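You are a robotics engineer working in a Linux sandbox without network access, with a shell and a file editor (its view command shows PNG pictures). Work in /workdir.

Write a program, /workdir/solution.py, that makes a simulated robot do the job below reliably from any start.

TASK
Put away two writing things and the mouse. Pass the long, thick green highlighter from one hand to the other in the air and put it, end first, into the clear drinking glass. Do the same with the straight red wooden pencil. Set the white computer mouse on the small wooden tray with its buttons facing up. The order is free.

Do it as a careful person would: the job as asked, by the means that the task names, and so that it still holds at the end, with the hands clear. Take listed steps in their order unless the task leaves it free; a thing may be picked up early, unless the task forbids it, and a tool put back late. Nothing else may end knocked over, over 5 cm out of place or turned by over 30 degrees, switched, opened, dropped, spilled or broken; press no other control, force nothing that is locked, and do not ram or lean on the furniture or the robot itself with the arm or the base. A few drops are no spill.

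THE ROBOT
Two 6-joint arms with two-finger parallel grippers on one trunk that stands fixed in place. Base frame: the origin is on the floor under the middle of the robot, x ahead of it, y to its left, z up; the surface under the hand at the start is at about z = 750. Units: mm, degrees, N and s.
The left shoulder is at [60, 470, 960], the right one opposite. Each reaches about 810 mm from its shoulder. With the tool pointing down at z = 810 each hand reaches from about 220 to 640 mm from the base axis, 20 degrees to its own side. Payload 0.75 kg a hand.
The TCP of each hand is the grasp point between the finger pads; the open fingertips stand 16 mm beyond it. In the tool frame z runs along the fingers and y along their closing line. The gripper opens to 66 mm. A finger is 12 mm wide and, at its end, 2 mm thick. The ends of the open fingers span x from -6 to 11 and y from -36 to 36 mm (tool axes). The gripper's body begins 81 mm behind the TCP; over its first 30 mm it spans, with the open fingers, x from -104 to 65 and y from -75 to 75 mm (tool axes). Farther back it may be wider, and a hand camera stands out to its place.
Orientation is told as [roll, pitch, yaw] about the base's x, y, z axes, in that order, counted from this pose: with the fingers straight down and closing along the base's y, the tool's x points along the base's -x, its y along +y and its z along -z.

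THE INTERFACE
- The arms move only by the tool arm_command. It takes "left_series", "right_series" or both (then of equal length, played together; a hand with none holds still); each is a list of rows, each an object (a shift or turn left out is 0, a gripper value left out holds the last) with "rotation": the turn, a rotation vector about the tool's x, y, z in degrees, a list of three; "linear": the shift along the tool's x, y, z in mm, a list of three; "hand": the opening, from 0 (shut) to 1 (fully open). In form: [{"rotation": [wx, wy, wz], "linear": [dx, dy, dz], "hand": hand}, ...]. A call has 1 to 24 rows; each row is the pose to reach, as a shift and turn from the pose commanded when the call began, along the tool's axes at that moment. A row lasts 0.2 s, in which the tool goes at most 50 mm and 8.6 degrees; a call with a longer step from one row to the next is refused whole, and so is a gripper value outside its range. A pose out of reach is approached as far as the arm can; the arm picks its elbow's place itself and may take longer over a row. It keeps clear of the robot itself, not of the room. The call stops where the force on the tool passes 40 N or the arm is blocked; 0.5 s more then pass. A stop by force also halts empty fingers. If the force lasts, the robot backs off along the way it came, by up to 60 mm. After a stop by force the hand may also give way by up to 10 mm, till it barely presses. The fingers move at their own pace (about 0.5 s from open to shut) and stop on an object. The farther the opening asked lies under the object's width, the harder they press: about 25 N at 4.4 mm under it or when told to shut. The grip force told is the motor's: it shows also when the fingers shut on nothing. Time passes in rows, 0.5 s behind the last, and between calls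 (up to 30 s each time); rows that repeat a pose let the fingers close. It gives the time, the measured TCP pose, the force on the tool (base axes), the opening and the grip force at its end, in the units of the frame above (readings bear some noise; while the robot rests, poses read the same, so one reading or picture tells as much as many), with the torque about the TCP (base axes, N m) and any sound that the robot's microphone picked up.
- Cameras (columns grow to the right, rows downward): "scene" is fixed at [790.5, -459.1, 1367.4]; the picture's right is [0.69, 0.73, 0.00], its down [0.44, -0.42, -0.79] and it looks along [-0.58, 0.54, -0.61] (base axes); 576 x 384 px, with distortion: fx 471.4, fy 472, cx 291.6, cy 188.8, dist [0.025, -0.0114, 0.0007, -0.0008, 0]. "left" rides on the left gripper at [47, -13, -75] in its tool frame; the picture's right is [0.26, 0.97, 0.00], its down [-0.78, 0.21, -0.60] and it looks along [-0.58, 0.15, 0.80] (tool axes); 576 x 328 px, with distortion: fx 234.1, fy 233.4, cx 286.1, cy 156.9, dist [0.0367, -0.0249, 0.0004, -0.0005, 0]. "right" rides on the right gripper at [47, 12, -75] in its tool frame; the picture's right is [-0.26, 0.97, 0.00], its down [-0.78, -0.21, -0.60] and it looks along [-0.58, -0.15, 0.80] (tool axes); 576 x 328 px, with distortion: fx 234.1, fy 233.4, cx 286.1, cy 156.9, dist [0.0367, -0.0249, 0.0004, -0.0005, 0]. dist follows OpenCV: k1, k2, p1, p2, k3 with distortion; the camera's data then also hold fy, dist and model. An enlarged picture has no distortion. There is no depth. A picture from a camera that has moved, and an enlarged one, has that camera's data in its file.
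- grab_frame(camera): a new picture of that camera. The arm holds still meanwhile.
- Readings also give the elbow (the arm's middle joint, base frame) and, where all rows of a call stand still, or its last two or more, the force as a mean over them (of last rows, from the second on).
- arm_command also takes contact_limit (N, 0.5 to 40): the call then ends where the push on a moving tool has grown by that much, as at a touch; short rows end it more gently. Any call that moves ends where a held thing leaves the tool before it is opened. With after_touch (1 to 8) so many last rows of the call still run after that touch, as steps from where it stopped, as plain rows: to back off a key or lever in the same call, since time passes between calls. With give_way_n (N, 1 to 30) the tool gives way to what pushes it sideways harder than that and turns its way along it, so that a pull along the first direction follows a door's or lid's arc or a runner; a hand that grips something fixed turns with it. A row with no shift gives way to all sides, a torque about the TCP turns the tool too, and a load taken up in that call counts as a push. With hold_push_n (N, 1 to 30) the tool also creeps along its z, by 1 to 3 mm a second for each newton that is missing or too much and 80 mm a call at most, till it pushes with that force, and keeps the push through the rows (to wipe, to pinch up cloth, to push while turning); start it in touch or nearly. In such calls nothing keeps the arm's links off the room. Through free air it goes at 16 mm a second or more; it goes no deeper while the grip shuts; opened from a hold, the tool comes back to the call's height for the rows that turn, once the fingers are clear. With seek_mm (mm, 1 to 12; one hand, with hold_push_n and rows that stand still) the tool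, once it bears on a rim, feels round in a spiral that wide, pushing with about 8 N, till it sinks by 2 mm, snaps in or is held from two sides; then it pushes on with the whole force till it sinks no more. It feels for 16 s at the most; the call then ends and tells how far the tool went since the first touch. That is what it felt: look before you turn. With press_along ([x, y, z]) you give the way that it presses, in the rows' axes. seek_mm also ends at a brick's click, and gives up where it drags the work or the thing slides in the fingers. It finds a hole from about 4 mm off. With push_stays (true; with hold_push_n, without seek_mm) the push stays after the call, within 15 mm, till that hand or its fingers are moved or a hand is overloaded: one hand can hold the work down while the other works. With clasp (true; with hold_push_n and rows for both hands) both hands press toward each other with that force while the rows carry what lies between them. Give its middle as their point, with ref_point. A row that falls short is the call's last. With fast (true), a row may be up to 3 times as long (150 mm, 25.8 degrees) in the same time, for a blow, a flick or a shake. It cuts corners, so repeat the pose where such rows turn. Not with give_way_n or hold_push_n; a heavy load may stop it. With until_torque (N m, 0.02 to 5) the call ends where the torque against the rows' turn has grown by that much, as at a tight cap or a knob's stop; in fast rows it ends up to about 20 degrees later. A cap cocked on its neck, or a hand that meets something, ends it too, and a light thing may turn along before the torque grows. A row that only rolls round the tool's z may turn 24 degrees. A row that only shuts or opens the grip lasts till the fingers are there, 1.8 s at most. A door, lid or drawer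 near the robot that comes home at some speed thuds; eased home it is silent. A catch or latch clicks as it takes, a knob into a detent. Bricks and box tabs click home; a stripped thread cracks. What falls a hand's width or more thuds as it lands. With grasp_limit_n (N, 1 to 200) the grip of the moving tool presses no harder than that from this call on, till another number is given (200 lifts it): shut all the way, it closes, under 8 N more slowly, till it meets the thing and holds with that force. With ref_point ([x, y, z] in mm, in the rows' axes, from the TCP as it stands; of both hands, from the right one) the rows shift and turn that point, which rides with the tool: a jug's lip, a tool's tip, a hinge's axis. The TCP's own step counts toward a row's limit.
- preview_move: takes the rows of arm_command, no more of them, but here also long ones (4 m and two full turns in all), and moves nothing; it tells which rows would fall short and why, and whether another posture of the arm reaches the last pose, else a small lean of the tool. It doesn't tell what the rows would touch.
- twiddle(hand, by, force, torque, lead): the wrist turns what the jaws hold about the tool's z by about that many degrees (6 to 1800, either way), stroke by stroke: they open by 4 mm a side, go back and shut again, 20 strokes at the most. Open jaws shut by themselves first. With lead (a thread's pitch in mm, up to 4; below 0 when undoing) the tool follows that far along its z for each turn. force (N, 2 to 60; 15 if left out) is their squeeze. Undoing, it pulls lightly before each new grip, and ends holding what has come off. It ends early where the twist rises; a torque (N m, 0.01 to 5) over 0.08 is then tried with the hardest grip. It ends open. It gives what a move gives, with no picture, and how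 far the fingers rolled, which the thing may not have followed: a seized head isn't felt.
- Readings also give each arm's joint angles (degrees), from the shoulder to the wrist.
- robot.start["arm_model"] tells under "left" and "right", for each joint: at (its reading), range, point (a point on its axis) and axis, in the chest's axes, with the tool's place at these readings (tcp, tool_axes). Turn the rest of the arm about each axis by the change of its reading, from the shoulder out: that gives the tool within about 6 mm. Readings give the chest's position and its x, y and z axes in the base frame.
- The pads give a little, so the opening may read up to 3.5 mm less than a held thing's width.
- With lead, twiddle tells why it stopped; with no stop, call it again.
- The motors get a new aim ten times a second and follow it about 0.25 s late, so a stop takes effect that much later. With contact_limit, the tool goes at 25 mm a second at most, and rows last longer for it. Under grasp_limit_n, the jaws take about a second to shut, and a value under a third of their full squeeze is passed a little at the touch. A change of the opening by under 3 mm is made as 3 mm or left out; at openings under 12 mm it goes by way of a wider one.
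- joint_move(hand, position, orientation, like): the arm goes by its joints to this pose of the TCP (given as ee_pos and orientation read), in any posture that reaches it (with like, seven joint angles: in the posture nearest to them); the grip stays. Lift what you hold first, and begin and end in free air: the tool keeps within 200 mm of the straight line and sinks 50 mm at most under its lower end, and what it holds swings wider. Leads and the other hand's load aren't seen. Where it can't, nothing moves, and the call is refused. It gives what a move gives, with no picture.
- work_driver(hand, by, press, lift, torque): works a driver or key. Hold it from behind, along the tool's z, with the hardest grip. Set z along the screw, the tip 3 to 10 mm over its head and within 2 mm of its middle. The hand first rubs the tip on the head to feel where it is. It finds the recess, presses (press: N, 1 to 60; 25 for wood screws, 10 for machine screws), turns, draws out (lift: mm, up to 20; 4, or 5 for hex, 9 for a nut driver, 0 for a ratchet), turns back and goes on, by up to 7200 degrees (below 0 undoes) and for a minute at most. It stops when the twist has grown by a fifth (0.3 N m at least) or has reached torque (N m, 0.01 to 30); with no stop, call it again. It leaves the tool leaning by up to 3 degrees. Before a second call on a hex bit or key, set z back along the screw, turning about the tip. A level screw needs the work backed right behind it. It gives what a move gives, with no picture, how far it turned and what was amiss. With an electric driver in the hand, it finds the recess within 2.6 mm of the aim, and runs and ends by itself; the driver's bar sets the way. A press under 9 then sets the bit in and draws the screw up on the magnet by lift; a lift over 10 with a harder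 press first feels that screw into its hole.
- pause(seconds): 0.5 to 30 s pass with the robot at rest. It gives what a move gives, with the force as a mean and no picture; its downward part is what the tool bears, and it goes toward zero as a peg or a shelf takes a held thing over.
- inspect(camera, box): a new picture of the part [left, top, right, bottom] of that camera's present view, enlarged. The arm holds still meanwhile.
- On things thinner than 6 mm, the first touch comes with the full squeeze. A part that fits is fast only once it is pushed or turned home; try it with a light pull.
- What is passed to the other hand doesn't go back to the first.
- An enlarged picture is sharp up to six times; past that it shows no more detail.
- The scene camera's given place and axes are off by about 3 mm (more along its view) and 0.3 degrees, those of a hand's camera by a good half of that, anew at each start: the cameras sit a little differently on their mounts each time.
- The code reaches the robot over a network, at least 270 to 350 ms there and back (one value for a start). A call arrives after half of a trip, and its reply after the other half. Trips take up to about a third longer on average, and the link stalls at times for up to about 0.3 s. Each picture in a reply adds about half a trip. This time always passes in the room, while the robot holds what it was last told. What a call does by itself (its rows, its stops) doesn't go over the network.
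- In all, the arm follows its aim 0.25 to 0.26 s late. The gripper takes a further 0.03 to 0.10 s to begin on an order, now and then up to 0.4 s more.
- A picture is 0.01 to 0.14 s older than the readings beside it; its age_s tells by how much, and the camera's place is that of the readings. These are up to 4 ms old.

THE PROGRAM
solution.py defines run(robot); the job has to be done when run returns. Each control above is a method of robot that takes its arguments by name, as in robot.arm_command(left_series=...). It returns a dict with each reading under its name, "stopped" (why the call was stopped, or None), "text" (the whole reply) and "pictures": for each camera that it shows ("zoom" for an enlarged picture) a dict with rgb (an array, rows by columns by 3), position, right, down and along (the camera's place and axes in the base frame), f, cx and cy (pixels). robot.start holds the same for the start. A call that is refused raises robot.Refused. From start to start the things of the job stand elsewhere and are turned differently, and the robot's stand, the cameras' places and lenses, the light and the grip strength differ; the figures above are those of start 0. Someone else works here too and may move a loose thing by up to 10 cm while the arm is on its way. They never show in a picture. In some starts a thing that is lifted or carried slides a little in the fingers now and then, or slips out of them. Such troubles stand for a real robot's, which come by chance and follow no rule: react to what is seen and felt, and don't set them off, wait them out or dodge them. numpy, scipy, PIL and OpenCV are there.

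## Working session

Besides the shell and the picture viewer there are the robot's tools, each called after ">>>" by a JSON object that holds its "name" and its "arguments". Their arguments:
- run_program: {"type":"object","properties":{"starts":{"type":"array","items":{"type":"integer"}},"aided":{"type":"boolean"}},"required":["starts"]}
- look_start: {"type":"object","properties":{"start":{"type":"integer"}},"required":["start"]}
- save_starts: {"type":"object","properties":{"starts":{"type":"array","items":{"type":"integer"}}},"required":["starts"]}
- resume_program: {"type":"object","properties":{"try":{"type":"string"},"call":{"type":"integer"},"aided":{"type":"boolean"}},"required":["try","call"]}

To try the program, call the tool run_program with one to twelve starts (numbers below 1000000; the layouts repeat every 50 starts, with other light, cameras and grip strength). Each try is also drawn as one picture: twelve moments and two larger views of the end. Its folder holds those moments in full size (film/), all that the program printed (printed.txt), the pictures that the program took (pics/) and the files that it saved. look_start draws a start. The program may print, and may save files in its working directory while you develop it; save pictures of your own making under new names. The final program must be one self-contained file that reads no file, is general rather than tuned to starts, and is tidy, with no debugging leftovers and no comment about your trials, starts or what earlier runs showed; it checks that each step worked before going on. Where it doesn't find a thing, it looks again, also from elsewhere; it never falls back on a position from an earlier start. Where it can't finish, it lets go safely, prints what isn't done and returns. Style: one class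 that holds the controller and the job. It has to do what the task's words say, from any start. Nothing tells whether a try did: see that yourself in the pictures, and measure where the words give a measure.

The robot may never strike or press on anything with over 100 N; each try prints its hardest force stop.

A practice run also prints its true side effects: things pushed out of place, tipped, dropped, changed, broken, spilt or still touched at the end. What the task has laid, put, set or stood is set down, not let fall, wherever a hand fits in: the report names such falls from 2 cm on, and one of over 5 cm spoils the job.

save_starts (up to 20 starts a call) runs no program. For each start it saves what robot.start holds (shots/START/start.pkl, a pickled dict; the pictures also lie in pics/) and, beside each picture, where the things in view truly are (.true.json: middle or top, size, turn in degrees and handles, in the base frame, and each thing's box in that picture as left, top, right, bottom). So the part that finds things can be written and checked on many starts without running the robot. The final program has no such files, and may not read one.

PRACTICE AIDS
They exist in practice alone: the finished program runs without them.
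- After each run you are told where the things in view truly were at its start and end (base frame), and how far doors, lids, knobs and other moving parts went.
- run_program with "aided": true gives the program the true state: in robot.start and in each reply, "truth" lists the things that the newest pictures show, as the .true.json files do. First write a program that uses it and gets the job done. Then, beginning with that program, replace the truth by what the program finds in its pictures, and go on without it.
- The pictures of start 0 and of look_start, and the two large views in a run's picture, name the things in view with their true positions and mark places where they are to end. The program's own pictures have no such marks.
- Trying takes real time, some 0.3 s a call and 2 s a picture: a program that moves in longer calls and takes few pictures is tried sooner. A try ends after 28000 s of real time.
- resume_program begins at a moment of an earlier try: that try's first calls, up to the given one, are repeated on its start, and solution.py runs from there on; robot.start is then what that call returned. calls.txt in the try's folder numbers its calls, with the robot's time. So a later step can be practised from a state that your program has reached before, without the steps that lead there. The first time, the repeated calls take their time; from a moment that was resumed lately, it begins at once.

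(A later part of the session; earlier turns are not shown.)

View /workdir/dev/m0.png

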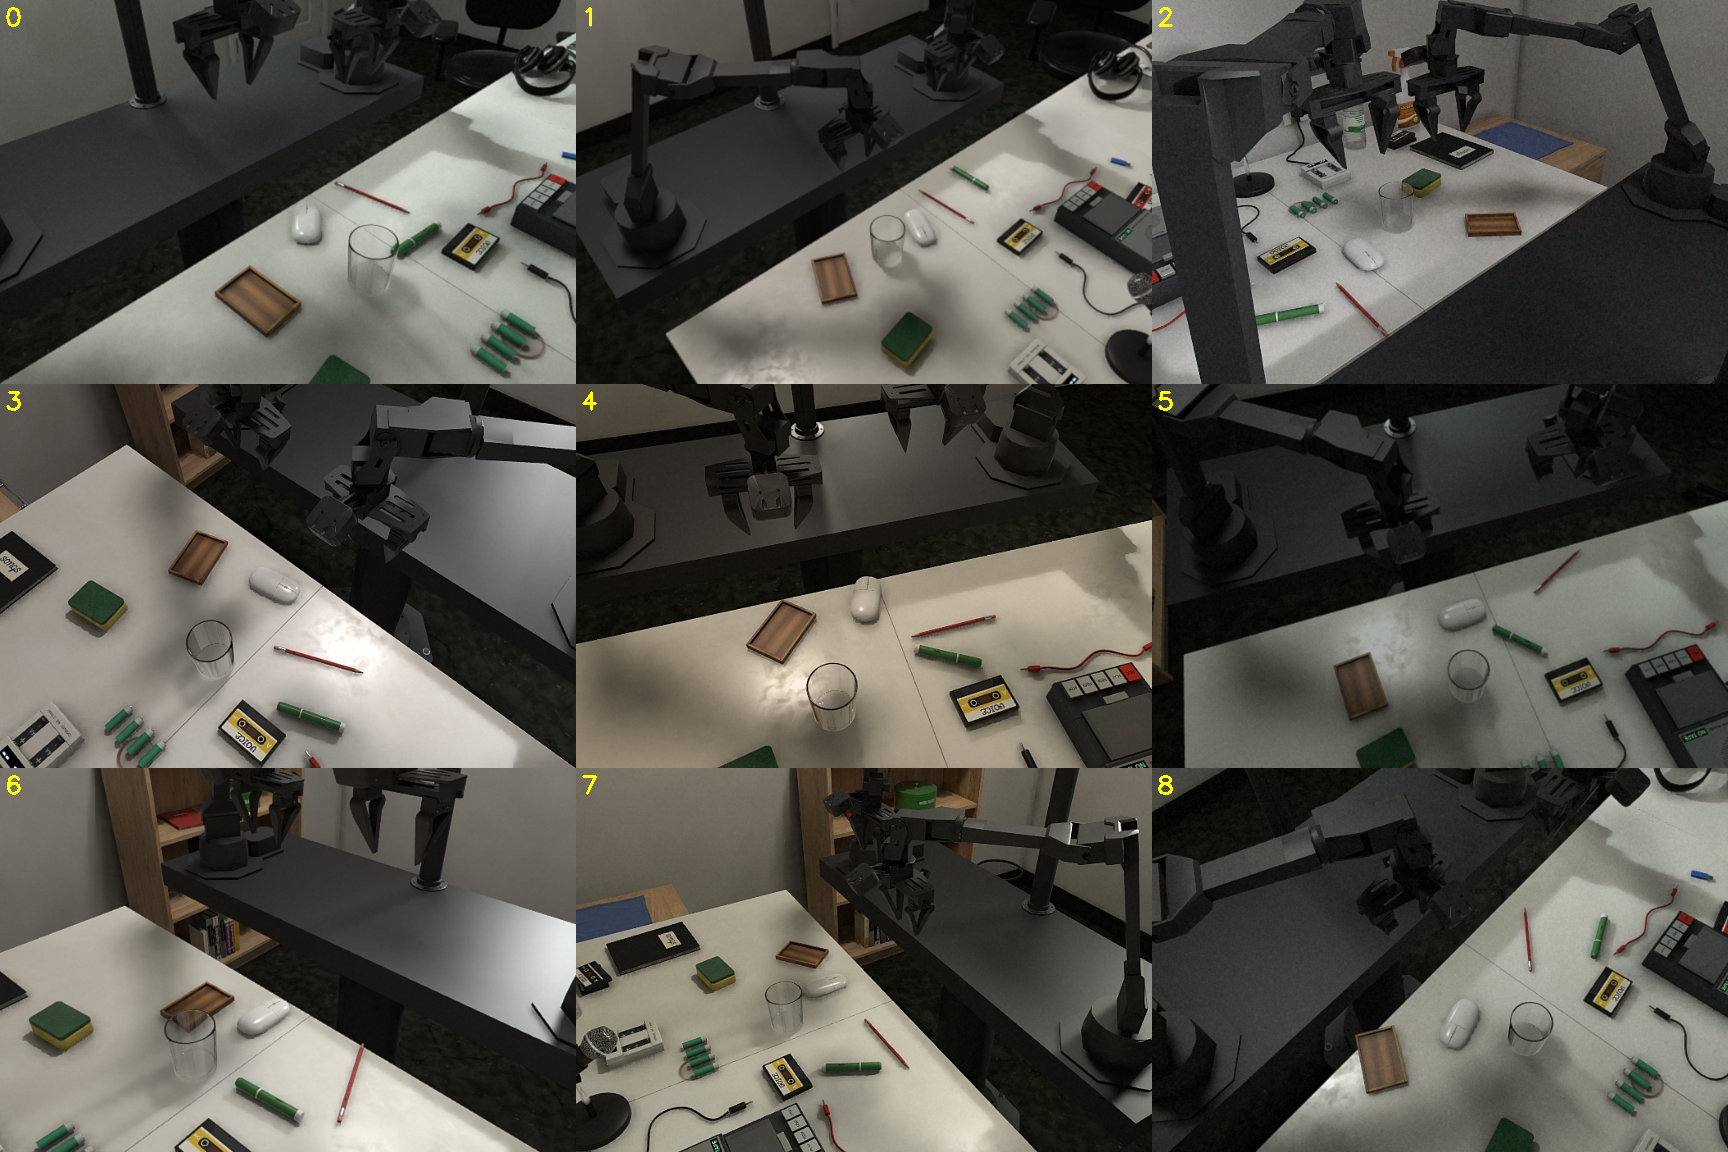

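View /workdir/dev/m9.png

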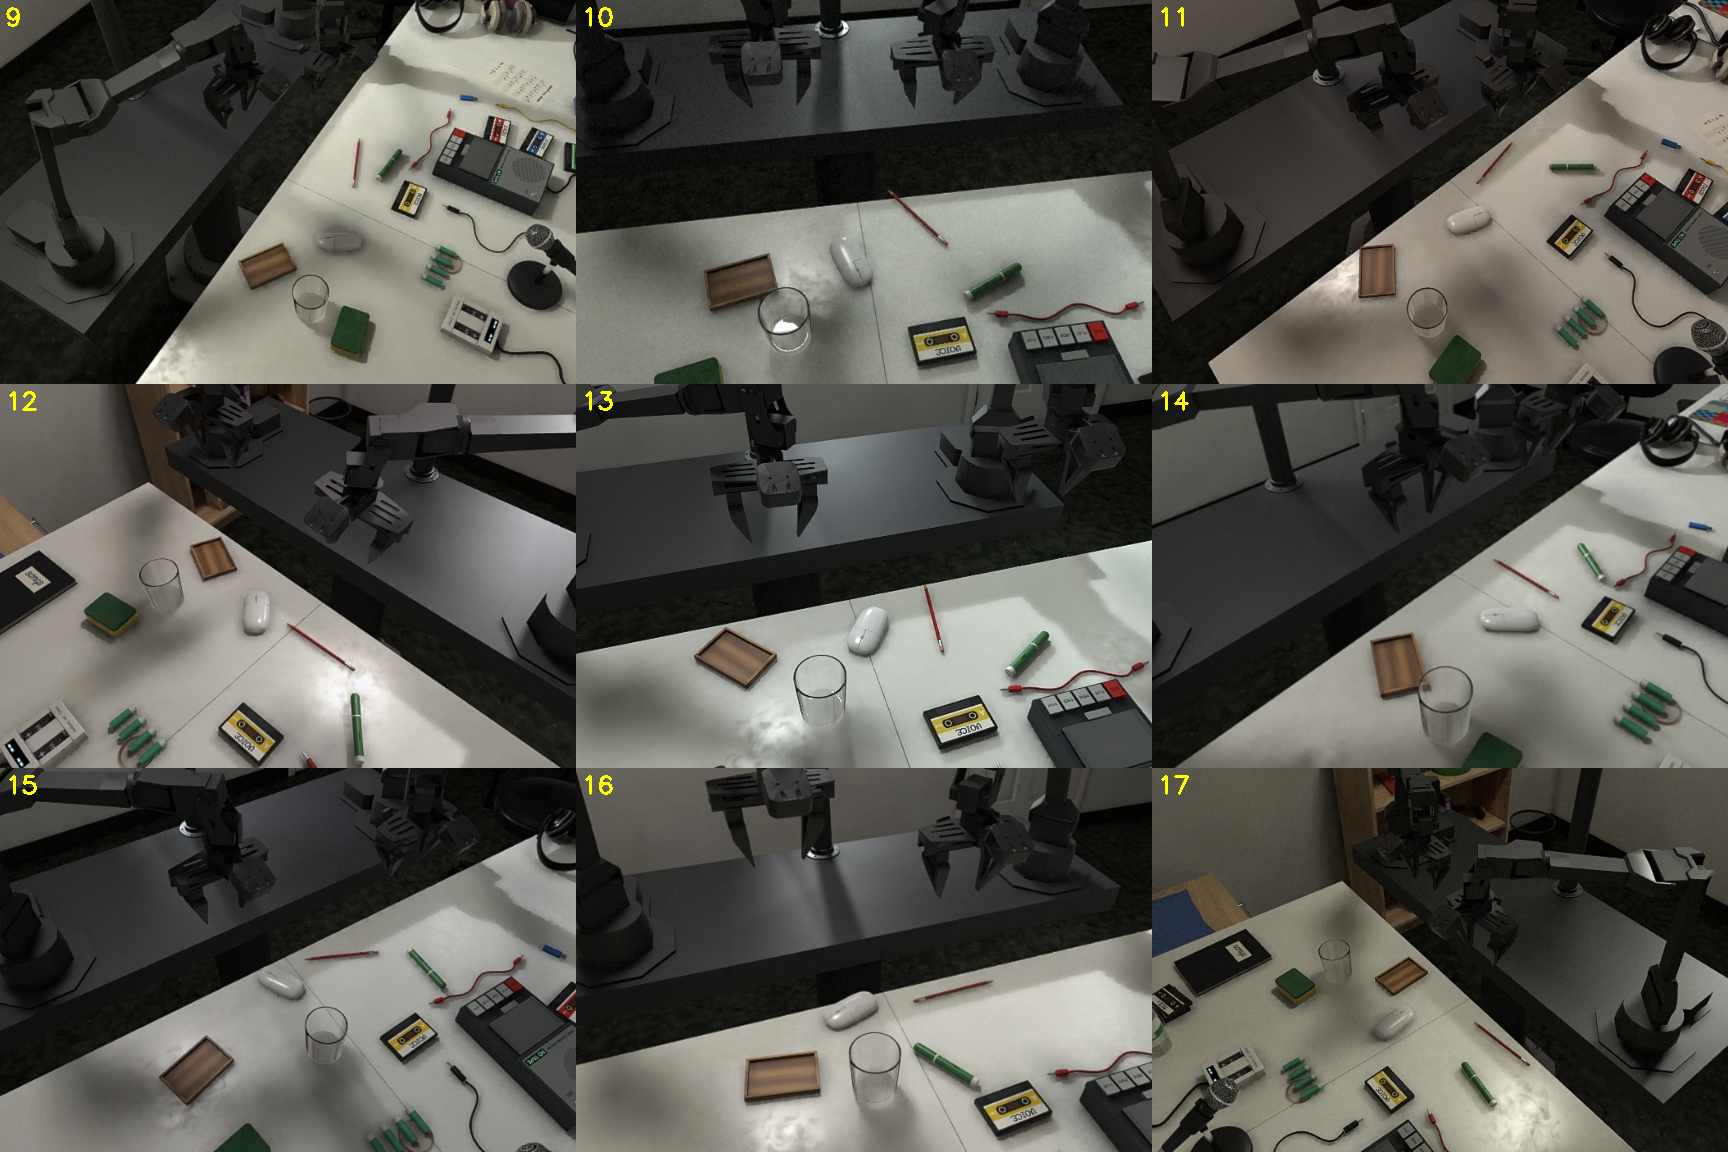

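```bash
cd /workdir; cat > dev/base.py <<'E'
import numpy as np, cv2, pickle, time
from scipy.spatial.transform import Rotation as Rot
R0 = np.diag([-1.0, 1.0, -1.0])
def rpy_to_R(o): return Rot.from_euler('xyz', o, degrees=True).as_matrix() @ R0
def R_to_rpy(R): return Rot.from_matrix(R @ R0).as_euler('xyz', degrees=True)
def rv(v): return Rot.from_rotvec(np.radians(v)).as_matrix()
def project(pic, P):
    P=np.atleast_2d(P)-pic['position']
    x=P@pic['right']/(P@pic['along']); y=P@pic['down']/(P@pic['along'])
    d=pic.get('dist')
    if d is not None:
        r2=x*x+y*y; k=1+d[0]*r2+d[1]*r2*r2+d[4]*r2**3
        x,y=x*k+2*d[2]*x*y+d[3]*(r2+2*x*x), y*k+d[2]*(r2+2*y*y)+2*d[3]*x*y
    return np.c_[x*pic['f']+pic['cx'], y*pic.get('fy',pic['f'])+pic['cy']]
class X:
    def __init__(s, robot):
        s.r=robot; s.now=robot.start; s.log=[('start',robot.start)]
    def rec(s, tag, rep):
        s.log.append((tag,rep))
        if 'left_ee_pos' in rep: s.now=rep
        return rep
    def pose(s,h): return np.array(s.now[h+'_ee_pos']), rpy_to_R(s.now[h+'_orientation'])
    def move(s,h,p,R,hand=None,step=35,turn=7,**kw):
        p0,Ra=s.pose(h)
        d=Ra.T@(np.array(p)-p0); w=np.degrees(Rot.from_matrix(Ra.T@R).as_rotvec())
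        n=int(max(1,np.ceil(np.linalg.norm(d)/step),np.ceil(np.linalg.norm(w)/turn)))
        if n>24:
            s.move(h,p0+Ra@d/2,Ra@rv(w/2),hand,step,turn,**kw); return s.move(h,p,R,hand,step,turn,**kw)
        rows=[dict(linear=list(d*k/n),rotation=list(w*k/n)) for k in range(1,n+1)]
        if hand is not None:
            for r in rows: r['hand']=hand
        rep=s.rec('move',s.r.arm_command(**{h+'_series':rows},**kw))
        p1,R1=s.pose(h)
        print('move',h,np.round(p),'err',np.round(p1-p,1),np.round(np.degrees(Rot.from_matrix(R1@R.T).as_rotvec()),1),'F',rep[h+'_ft_force'],'w',rep[h+'_grip_width'],'t',rep['time'],rep['stopped'],list(rep['pictures']))
        return rep
    def save(s): pickle.dump(s.log,open('log.pkl','wb'))
E
cat dev/base.py > solution.py; cat >> solution.py <<'E'
def run(robot):
    x=X(robot)
    print(robot.start.keys()); print(robot.start['truth'] if 'truth' in robot.start else None)
    sc=robot.start['pictures']['scene']
    T={'highlighter':(488,143,758),'pencil':(346,182,754),'glass':(486,5,796),'mouse':(313,28,761),'tray':(390,-161,756)}
    for n,c in T.items():
        u,v=project(sc,c)[0]
        rep=x.rec('zoom'+n,robot.inspect(camera='scene',box=[int(u-54),int(v-40),int(u+54),int(v+40)]))
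        print(rep['text']); print({k:(v if k!='rgb' else v.shape) for k,v in rep['pictures']['zoom'].items()}, rep.keys())
    for z in (900,820):
        rep=x.move('left',(346,182,z),rpy_to_R([0,0,11])); 
        print(rep['text'])
        x.rec('pic',robot.grab_frame(camera='left'))
    x.rec('z',robot.inspect(camera='left',box=[186,0,386,200]))
    x.move('left',(488,143,900),rpy_to_R([0,0,-5]))
    x.move('left',(488,143,830),rpy_to_R([0,0,-95]))
    x.rec('pic',robot.grab_frame(camera='left'))
    x.move('left',(400,250,1000),rpy_to_R([0,0,-45]))
    for z in (900,810):
        x.move('right',(313,28,z),rpy_to_R([0,0,134]))
        x.rec('pic',robot.grab_frame(camera='right'))
    x.move('right',(313,28,900),rpy_to_R([0,0,90]))
    for z in (900,820):
        x.move('right',(390,-161,z),rpy_to_R([0,0,4]))
        x.rec('pic',robot.grab_frame(camera='right'))
    x.move('right',(390,-161,950),rpy_to_R([0,0,4]))
    x.move('right',(440,-50,950),rpy_to_R([0,-20,45]))
    x.rec('pic',robot.grab_frame(camera='right'))
    x.move('right',(440,-50,950),rpy_to_R([0,-20,45]),hand=0.1)
    x.rec('pic',robot.grab_frame(camera='right'))
    x.save()
E
```

```text
(no output)
```

>>> {"name": "run_program", "arguments": {"starts": [0], "aided": true}}

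```text
start 0: the program ran to its end; ended at 37 s after 28 calls; force stops 0; side effects: none; picture: runs/003_start0/film.png
truly, at the start (base frame, mm): highlighter middle [488.0, 143.0, 758.0], turned -95.0 degrees; drinking glass middle [486.0, 5.0, 796.0], turned -67.0 degrees; pencil middle [346.0, 182.0, 754.0], turned 11.0 degrees; computer mouse middle [313.0, 28.0, 761.0], turned 44.0 degrees; wooden tray middle [390.0, -161.0, 756.0], turned 4.0 degrees; menu mouse button middle [300.0, 61.0, 761.0], slid to -0.0 (shut 0.0, open 1.0); scroll wheel middle [293.0, 48.0, 763.0], turned to -0.0 degrees (shut 0.0, open 360.0); main mouse button middle [281.0, 42.0, 761.0], slid to -0.0 (shut 0.0, open 1.0); cassette middle [565.0, 200.0, 756.0], turned -87.0 degrees; patch lead plug middle [531.0, 307.0, 755.0], turned -11.0 degrees; recorder stop key middle [605.0, 326.0, 806.0], slid to -0.0 (shut 0.0, open 3.0); recorder forward key middle [605.0, 353.0, 806.0], slid to -0.0 (shut 0.0, open 3.0); recorder rewind key middle [605.0, 380.0, 806.0], slid to -0.0 (shut 0.0, open 3.0); recorder play key middle [605.0, 407.0, 806.0], slid to -0.0 (shut 0.0, open 3.0)
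truly, at the end (base frame, mm): highlighter middle [488.0, 143.0, 758.0], turned -95.0 degrees; drinking glass middle [486.0, 5.0, 796.0], turned -67.0 degrees; pencil middle [346.0, 182.0, 754.0], turned 11.0 degrees; computer mouse middle [313.0, 28.0, 761.0], turned 44.0 degrees; wooden tray middle [390.0, -161.0, 756.0], turned 4.0 degrees; menu mouse button middle [300.0, 61.0, 761.0], slid to -0.0 (shut 0.0, open 1.0); main mouse button middle [281.0, 42.0, 761.0], slid to -0.0 (shut 0.0, open 1.0); patch lead plug middle [531.0, 307.0, 755.0], turned -11.0 degrees; sponge middle [590.0, -200.0, 766.0]; recorder stop key middle [605.0, 326.0, 806.0], slid to -0.0 (shut 0.0, open 3.0); cassette middle [565.0, 200.0, 756.0], turned -87.0 degrees; recorder forward key middle [605.0, 353.0, 806.0], slid to -0.0 (shut 0.0, open 3.0); recorder rewind key middle [605.0, 380.0, 806.0], slid to -0.0 (shut 0.0, open 3.0); recorder play key middle [605.0, 407.0, 806.0], slid to -0.0 (shut 0.0, open 3.0); rechargeable battery middle [700.0, 10.0, 757.0], turned -90.0 degrees; patch lead middle [543.0, 429.0, 753.0]
truly, parts that move: menu mouse button slides from 0 (shut) to 1 (open) mm: -0 at the start, -0 to -0 on the way, -0 at the end; scroll wheel turns from 0 (shut) to 360 (open) degrees: -0 at the start, -0 to -0 on the way, -0 at the end; main mouse button slides from 0 (shut) to 1 (open) mm: -0 at the start, -0 to -0 on the way, -0 at the end; recorder stop key slides from 0 (shut) to 3 (open) mm: -0 at the start, -0 to -0 on the way, -0 at the end; recorder forward key slides from 0 (shut) to 3 (open) mm: -0 at the start, -0 to -0 on the way, -0 at the end; recorder rewind key slides from 0 (shut) to 3 (open) mm: -0 at the start, -0 to -0 on the way, -0 at the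 end; recorder play key slides from 0 (shut) to 3 (open) mm: -0 at the start, -0 to -0 on the way, -0 at the end; recorder record key slides from 0 (shut) to 3 (open) mm: -0 at the start, -0 to -0 on the way, -0 at the end
0.4, 64.2, 55.7]
left_elbow: [155.0, 374.2, 1235.0]
right_ee_pos: [275.3, -91.7, 1076.0]
right_orientation: [-0.6, 0.5, 0.0]
right_ft_force: [-2.5, -3.9, -2.9]
right_torque: [0.21, -0.22, -0.03]
right_grip_width: 66.0
right_grip_force: 0.1
right_joint angles: [60.3, 16.3, 0.0, 65.1, 0.2, 99.4, 60.2]
right_elbow: [130.0, -347.1, 1231.0]
left joints allow a turn about the tool's z of: [230.0, -120.0]
chest position: [0.0, 0.0, 959.9]
chest axes: [[1.0, 0.0, 0.0], [0.0, 1.0, 0.0], [0.0, 0.0, 1.0]]
move left [346 182 820] err [ 0.2 -0.1  0. ] [-0.1  0.1  0.1] F [2.7, -3.3, 5.7] w 66.0 t 5.8 None []
time: 5.8
left_ee_pos: [346.2, 181.9, 820.0]
left_orientation: [-0.1, 0.1, 11.1]
left_ft_force: [2.7, -3.3, 5.7]
left_torque: [0.22, 0.25, -0.06]
left_grip_width: 66.0
left_grip_force: 0.0
left_joint angles: [45.1, 23.6, 0.0, 106.0, 0.2, 50.4, 56.0]
left_elbow: [183.0, 346.1, 1211.1]
right_ee_pos: [275.4, -91.7, 1076.1]
right_orientation: [-0.6, 0.5, 0.0]
right_ft_force: [-2.3, -3.3, -2.9]
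right_torque: [0.2, -0.21, -0.02]
right_grip_width: 66.0
right_grip_force: 0.1
right_joint angles: [60.3, 16.3, 0.0, 65.1, 0.2, 99.4, 60.2]
right_elbow: [130.0, -347.1, 1231.0]
left joints allow a turn about the tool's z of: [230.0, -110.0]
chest position: [0.0, 0.0, 959.9]
chest axes: [[1.0, 0.0, 0.0], [0.0, 1.0, 0.0], [0.0, 0.0, 1.0]]
move left [488 143 900] err [-4.3  3.1 -5. ] [0.4 0.4 0.7] F [-16.4, 12.0, -2.8] w 66.0 t 8.6 None []
move left [488 143 830] err [ 4.  -1.   3.2] [-0.1 -0.2  0.1] F [0.0, -0.8, 4.7] w 66.0 t 12.0 None []
move left [ 400  250 1000] err [  3.9  -1.5 -13. ] [ 0.4  0.6 -0.8] F [12.0, -9.3, 1.1] w 66.0 t 14.9 None []
move right [313  28 900] err [ 1.3 -2.9  2.3] [-0.  -0.1 -0.3] F [-12.2, -25.7, -3.1] w 66.0 t 19.7 None []
move right [313  28 810] err [1.4 5.1 5.6] [ 0.3 -0.3  0.2] F [3.8, 6.1, 5.0] w 66.0 t 21.7 None []
move right [313  28 900] err [ -3.5  -4.7 -28.5] [-2.4  1.3  0.8] F [-2.9, -5.4, -8.3] w 66.0 t 24.4 None []
move right [ 390 -161  900] err [-3.1  3.6  5.9] [ 1.5  0.2 -0.2] F [13.9, 14.7, -0.5] w 66.0 t 27.8 None []
move right [ 390 -161  820] err [ 4.3  2.2 17.4] [ 1.8 -1.4 -0.4] F [2.9, 3.6, 5.8] w 66.0 t 29.8 None []
move right [ 390 -161  950] err [ -1.5  -4.9 -22.6] [-1.9  1.5 -0.4] F [-1.7, -2.3, -9.5] w 66.0 t 31.8 None []
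move right [440 -50 950] err [-0.4 -0.8 18.1] [ 0.3 -0.7 -0.3] F [-14.3, -15.1, -2.7] w 66.0 t 34.1 None []
move right [440 -50 950] err [1.1 5.3 5.7] [ 0.9 -0.6  0.4] F [0.9, 1.7, 6.1] w 7.3 t 36.1 None []
```

```bash
cd /workdir; ls runs/003_start0 runs/003_start0/*/; head -c 5000 runs/003_start0/printed.txt; cat runs/003_start0/calls.txt | cut -c1-200
```

```text
runs/003_start0:
calls.txt
film
film.png
log.pkl
pics
printed.txt
solution.py

runs/003_start0/film/:
00_0s.png
01_6s.png
02_6s.png
03_12s.png
04_12s.png
05_20s.png
06_20s.png
07_28s.png
08_28s.png
09_34s.png
10_34s.png
11_37s.png

runs/003_start0/pics/:
000_left.json
000_left.png
000_right.json
000_right.png
000_scene.json
000_scene.png
001_zoom.json
001_zoom.png
002_zoom.json
002_zoom.png
003_zoom.json
003_zoom.png
004_zoom.json
004_zoom.png
005_zoom.json
005_zoom.png
007_left.json
007_left.png
010_left.json
010_left.png
011_zoom.json
011_zoom.png
015_left.json
015_left.png
019_right.json
019_right.png
021_right.json
021_right.png
025_right.json
025_right.png
027_right.json
027_right.png
031_right.json
031_right.png
033_right.json
033_right.png
dict_keys(['stopped', 'text', 'time', 'left_ee_pos', 'left_orientation', 'left_ft_force', 'left_torque', 'left_grip_width', 'left_grip_force', 'left_joint angles', 'left_elbow', 'right_ee_pos', 'right_orientation', 'right_ft_force', 'right_torque', 'right_grip_width', 'right_grip_force', 'right_joint angles', 'right_elbow', 'chest position', 'chest axes', 'truth', 'pictures', 'arm_model'])
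[{'name': 'highlighter', 'centre': [488.0, 143.0, 758.0], 'size': [122.0, 17.0, 17.0], 'yaw': -95.0, 'tilt': 0, 'foot_top_z': [750.0, 767.0]}, {'name': 'drinking glass', 'centre': [486.0, 5.0, 796.0], 'size': [80.0, 78.0, 92.0], 'yaw': -67.0, 'tilt': 0, 'foot_top_z': [750.0, 842.0]}, {'name': 'pencil', 'centre': [346.0, 182.0, 754.0], 'size': [172.0, 8.0, 8.0], 'yaw': 11.0, 'tilt': 0, 'foot_top_z': [750.0, 758.0]}, {'name': 'computer mouse', 'centre': [313.0, 28.0, 761.0], 'size': [58.0, 112.0, 21.0], 'yaw': 44.0, 'tilt': 0, 'foot_top_z': [750.0, 771.0]}, {'name': 'wooden tray', 'centre': [390.0, -161.0, 756.0], 'size': [120.0, 80.0, 12.0], 'yaw': 4.0, 'tilt': 0, 'foot_top_z': [750.0, 762.0]}, {'name': 'menu mouse button', 'centre': [300.0, 61.0, 761.0], 'handles': [[299.0, 60.0, 768.0]], 'moves': 'slides', 'axis': [0.0, 0.0, -1.0], 'now': -0.0, 'shut_open': [0.0, 1.0]}, {'name': 'scroll wheel', 'centre': [293.0, 48.0, 763.0], 'moves': 'turns', 'axis': [0.72, 0.7, 0.0], 'pivot': [293.0, 48.0, 763.0], 'now': -0.0, 'shut_open': [0.0, 360.0]}, {'name': 'main mouse button', 'centre': [281.0, 42.0, 761.0], 'handles': [[281.0, 43.0, 768.0]], 'moves': 'slides', 'axis': [0.0, 0.0, -1.0], 'now': -0.0, 'shut_open': [0.0, 1.0]}, {'name': 'cassette', 'centre': [565.0, 200.0, 756.0], 'size': [100.0, 64.0, 12.0], 'yaw': -87.0, 'tilt': 0, 'foot_top_z': [750.0, 762.0]}, {'name': 'patch lead plug', 'centre': [531.0, 307.0, 755.0], 'size': [10.0, 10.0, 36.0], 'yaw': -11.0, 'tilt': 90, 'foot_top_z': [750.0, 760.0]}, {'name': 'recorder stop key', 'centre': [605.0, 326.0, 806.0], 'handles': [[605.0, 326.0, 809.0]], 'moves': 'slides', 'axis': [0.0, 0.0, -1.0], 'now': -0.0, 'shut_open': [0.0, 3.0]}, {'name': 'recorder forward key', 'centre': [605.0, 353.0, 806.0], 'handles': [[605.0, 353.0, 809.0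]], 'moves': 'slides', 'axis': [0.0, 0.0, -1.0], 'now': -0.0, 'shut_open': [0.0, 3.0]}, {'name': 'recorder rewind key', 'centre': [605.0, 380.0, 806.0], 'handles': [[605.0, 380.0, 809.0]], 'moves': 'slides', 'axis': [0.0, 0.0, -1.0], 'now': -0.0, 'shut_open': [0.0, 3.0]}, {'name': 'recorder play key', 'centre': [605.0, 407.0, 806.0], 'handles': [[605.0, 407.0, 809.0]], 'moves': 'slides', 'axis': [0.0, 0.0, -1.0], 'now': -0.0, 'shut_open': [0.0, 3.0]}]
4.81 times; it has an f, cx and cy of its own
{'position': array([ 790.5, -459.1, 1367.4]), 'right': array([0.6871, 0.7266, 0.    ]), 'down': array([ 0.4427, -0.4187, -0.7929]), 'along': array([-0.5761,  0.5448, -0.6093]), 'f': 2267.0, 'cx': -304.2, 'cy': -58.3, 'age_s': 0.095, 'rgb': (384, 576, 3)} dict_keys(['stopped', 'text', '4.81 times; it has an f, cx and cy of its own', 'truth', 'pictures'])
4.81 times; it has an f, cx and cy of its own
{'position': array([ 790.5, -459.1, 1367.4]), 'right': array([0.6871, 0.7266, 0.    ]), 'down': array([ 0.4427, -0.4187, -0.7929]), 'along': array([-0.5761,  0.5448, -0.6093]), 'f': 2267.0, 'cx': -79.2, 'cy': 142.9, 'age_s': 0.107, 'rgb': (384, 576, 3)} dict_keys(['stopped', 'text', '4.81 times; it has an f, cx and cy of its own', 'truth', 'pictures'])
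4.81 times; it has an f, cx and cy of its own
{'position': array([ 790.5, -459.1, 1367.4]), 'right': array([0.6871, 0.7266, 0.    ]), 'down': array([ 0.4427, -0.4187, -0.7929]), 'along': array([-0.5761,  0.5448, -0.6093]), 'f': 2269.3, 'cx': -84.3, 'cy': -168.9, 'age_s': 0.102, 'rgb': (384, 576, 3)} dict_keys(['stopped', 'text', '4.81 times; it has an f, cx and cy of its own', 'truth', 'pictures'])
4.81 times; it has an f, cx and cy of its own
{'position': array([ 790.5, -459.1, 1367.4]), 'right': array([0.6871, 0.7266, 0.    ]), 'down': array([ 0.4427, -0.4187, -0.7929]), 'along': array([-0.5761,  0.5448, -0.6093]), 'f': 2267.0, 'cx': 228.4, 'cy': 32.5, 'age_s': 0.094, 'rgb': (384, 576, 3)} dict_keys(['stopped', 'text', '4.81 times; it has an f, cx and cy of its own', 'truth', 'pictures'])
4.82 times; it has an f, cx and cy of its own
{'position': array([ 790.5, -459.1, 1367.4]), 'right': array([0.6871, 0.7266, 0.    ]), 'down': array([ 0.4427, -0.4187, -0.7929]), 'along': array([-0.5761,  0.5448, -0.6093]), 'f': 2273.9, 'cx': 463.9, 'cy': -347.1, 'age_s': 0.116, 'rgb': (384, 576, 3)} dict_keys(['stopped', 'text', '4.82 times; it has an f, cx and cy of its own', 'truth', 'pictures'])
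move left [346 182 900] err [ 0.2 -3.4  6.9] [-0.7 -0.2 -0.5] F [1.5, -1.9, 5.2] w 66.0 t 3.9 None []
time: 3.9
left_ee_pos: [346.2, 178.6, 906.9]
left_orientation: [-0.7, -0.1, 10.5]
left_ft_force: [1.5, -1.9, 5.2]
left_torque: [0.25, 0.19, -0.05]
left_grip_width: 66.0
left_grip_force: 0.0
left_joint angles: [45.4, 14.9, 0.0, 100.3, 0.4,1 0.2 s inspect
2 0.7 s inspect
3 1.1 s inspect
4 1.6 s inspect
5 2.2 s inspect
6 3.9 s arm_command
7 4.2 s grab_frame
8 5.8 s arm_command
9 6.1 s grab_frame
10 6.6 s inspect
11 8.6 s arm_command
12 12.0 s arm_command
13 12.3 s grab_frame
14 14.9 s arm_command
15 19.7 s arm_command
16 20.1 s grab_frame
17 21.7 s arm_command
18 22.0 s grab_frame
19 24.4 s arm_command
20 27.8 s arm_command
21 28.2 s grab_frame
22 29.8 s arm_command
23 30.1 s grab_frame
24 31.8 s arm_command
25 34.1 s arm_command
26 34.4 s grab_frame
27 36.1 s arm_command
28 36.4 s grab_frame
```

View /workdir/runs/003_start0/film.png

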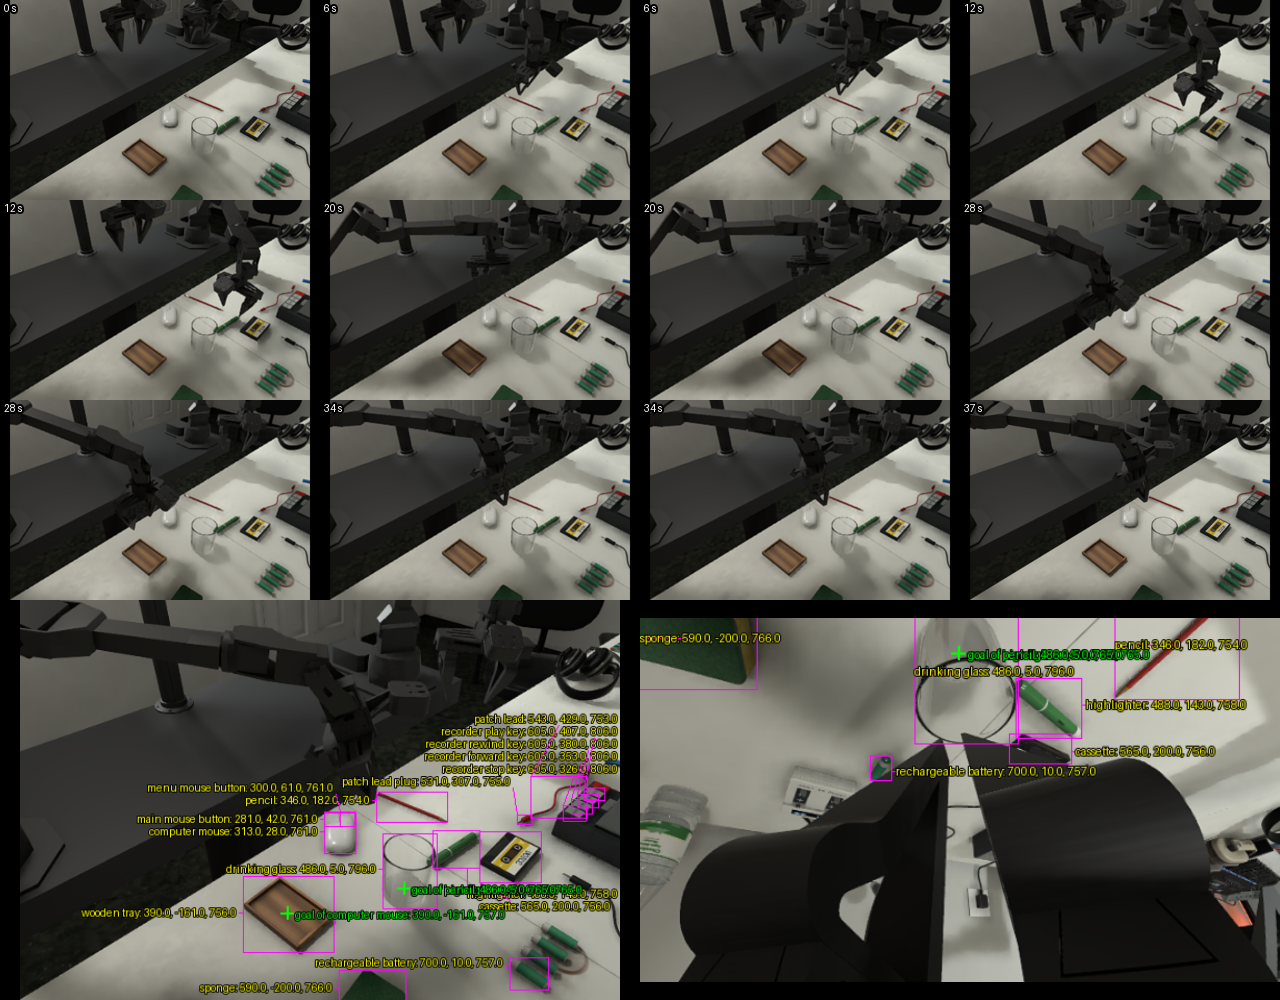

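```bash
cd /workdir; cat > dev/mont.py <<'E'
import sys, cv2, numpy as np, os
def mont(ims,out,cols=3,labels=None,size=None):
    W=max(i.shape[1] for i in ims); H=max(i.shape[0] for i in ims)
    if size: W,H=size
    rows=(len(ims)+cols-1)//cols
    M=np.zeros((rows*H,cols*W,3),np.uint8)
    for k,i in enumerate(ims):
        if i.ndim==2: i=cv2.cvtColor(i,cv2.COLOR_GRAY2BGR)
        if size:
            s=min(W/i.shape[1],H/i.shape[0]); i=cv2.resize(i,(int(i.shape[1]*s),int(i.shape[0]*s)),interpolation=cv2.INTER_AREA)
        i=i.copy()
        if labels: cv2.putText(i,str(labels[k]),(4,16),0,0.5,(0,255,255),1)
        M[k//cols*H:k//cols*H+i.shape[0],k%cols*W:k%cols*W+i.shape[1]]=i
    cv2.imwrite(out,M)
if __name__=='__main__':
    fs=sys.argv[3:]
    mont([cv2.imread(f) for f in fs],sys.argv[1],int(sys.argv[2]),[os.path.basename(f) for f in fs])
E
python3 dev/mont.py dev/a.png 3 $(ls runs/003_start0/pics/*.png | tail -n +4)
```

```text
(no output)
```

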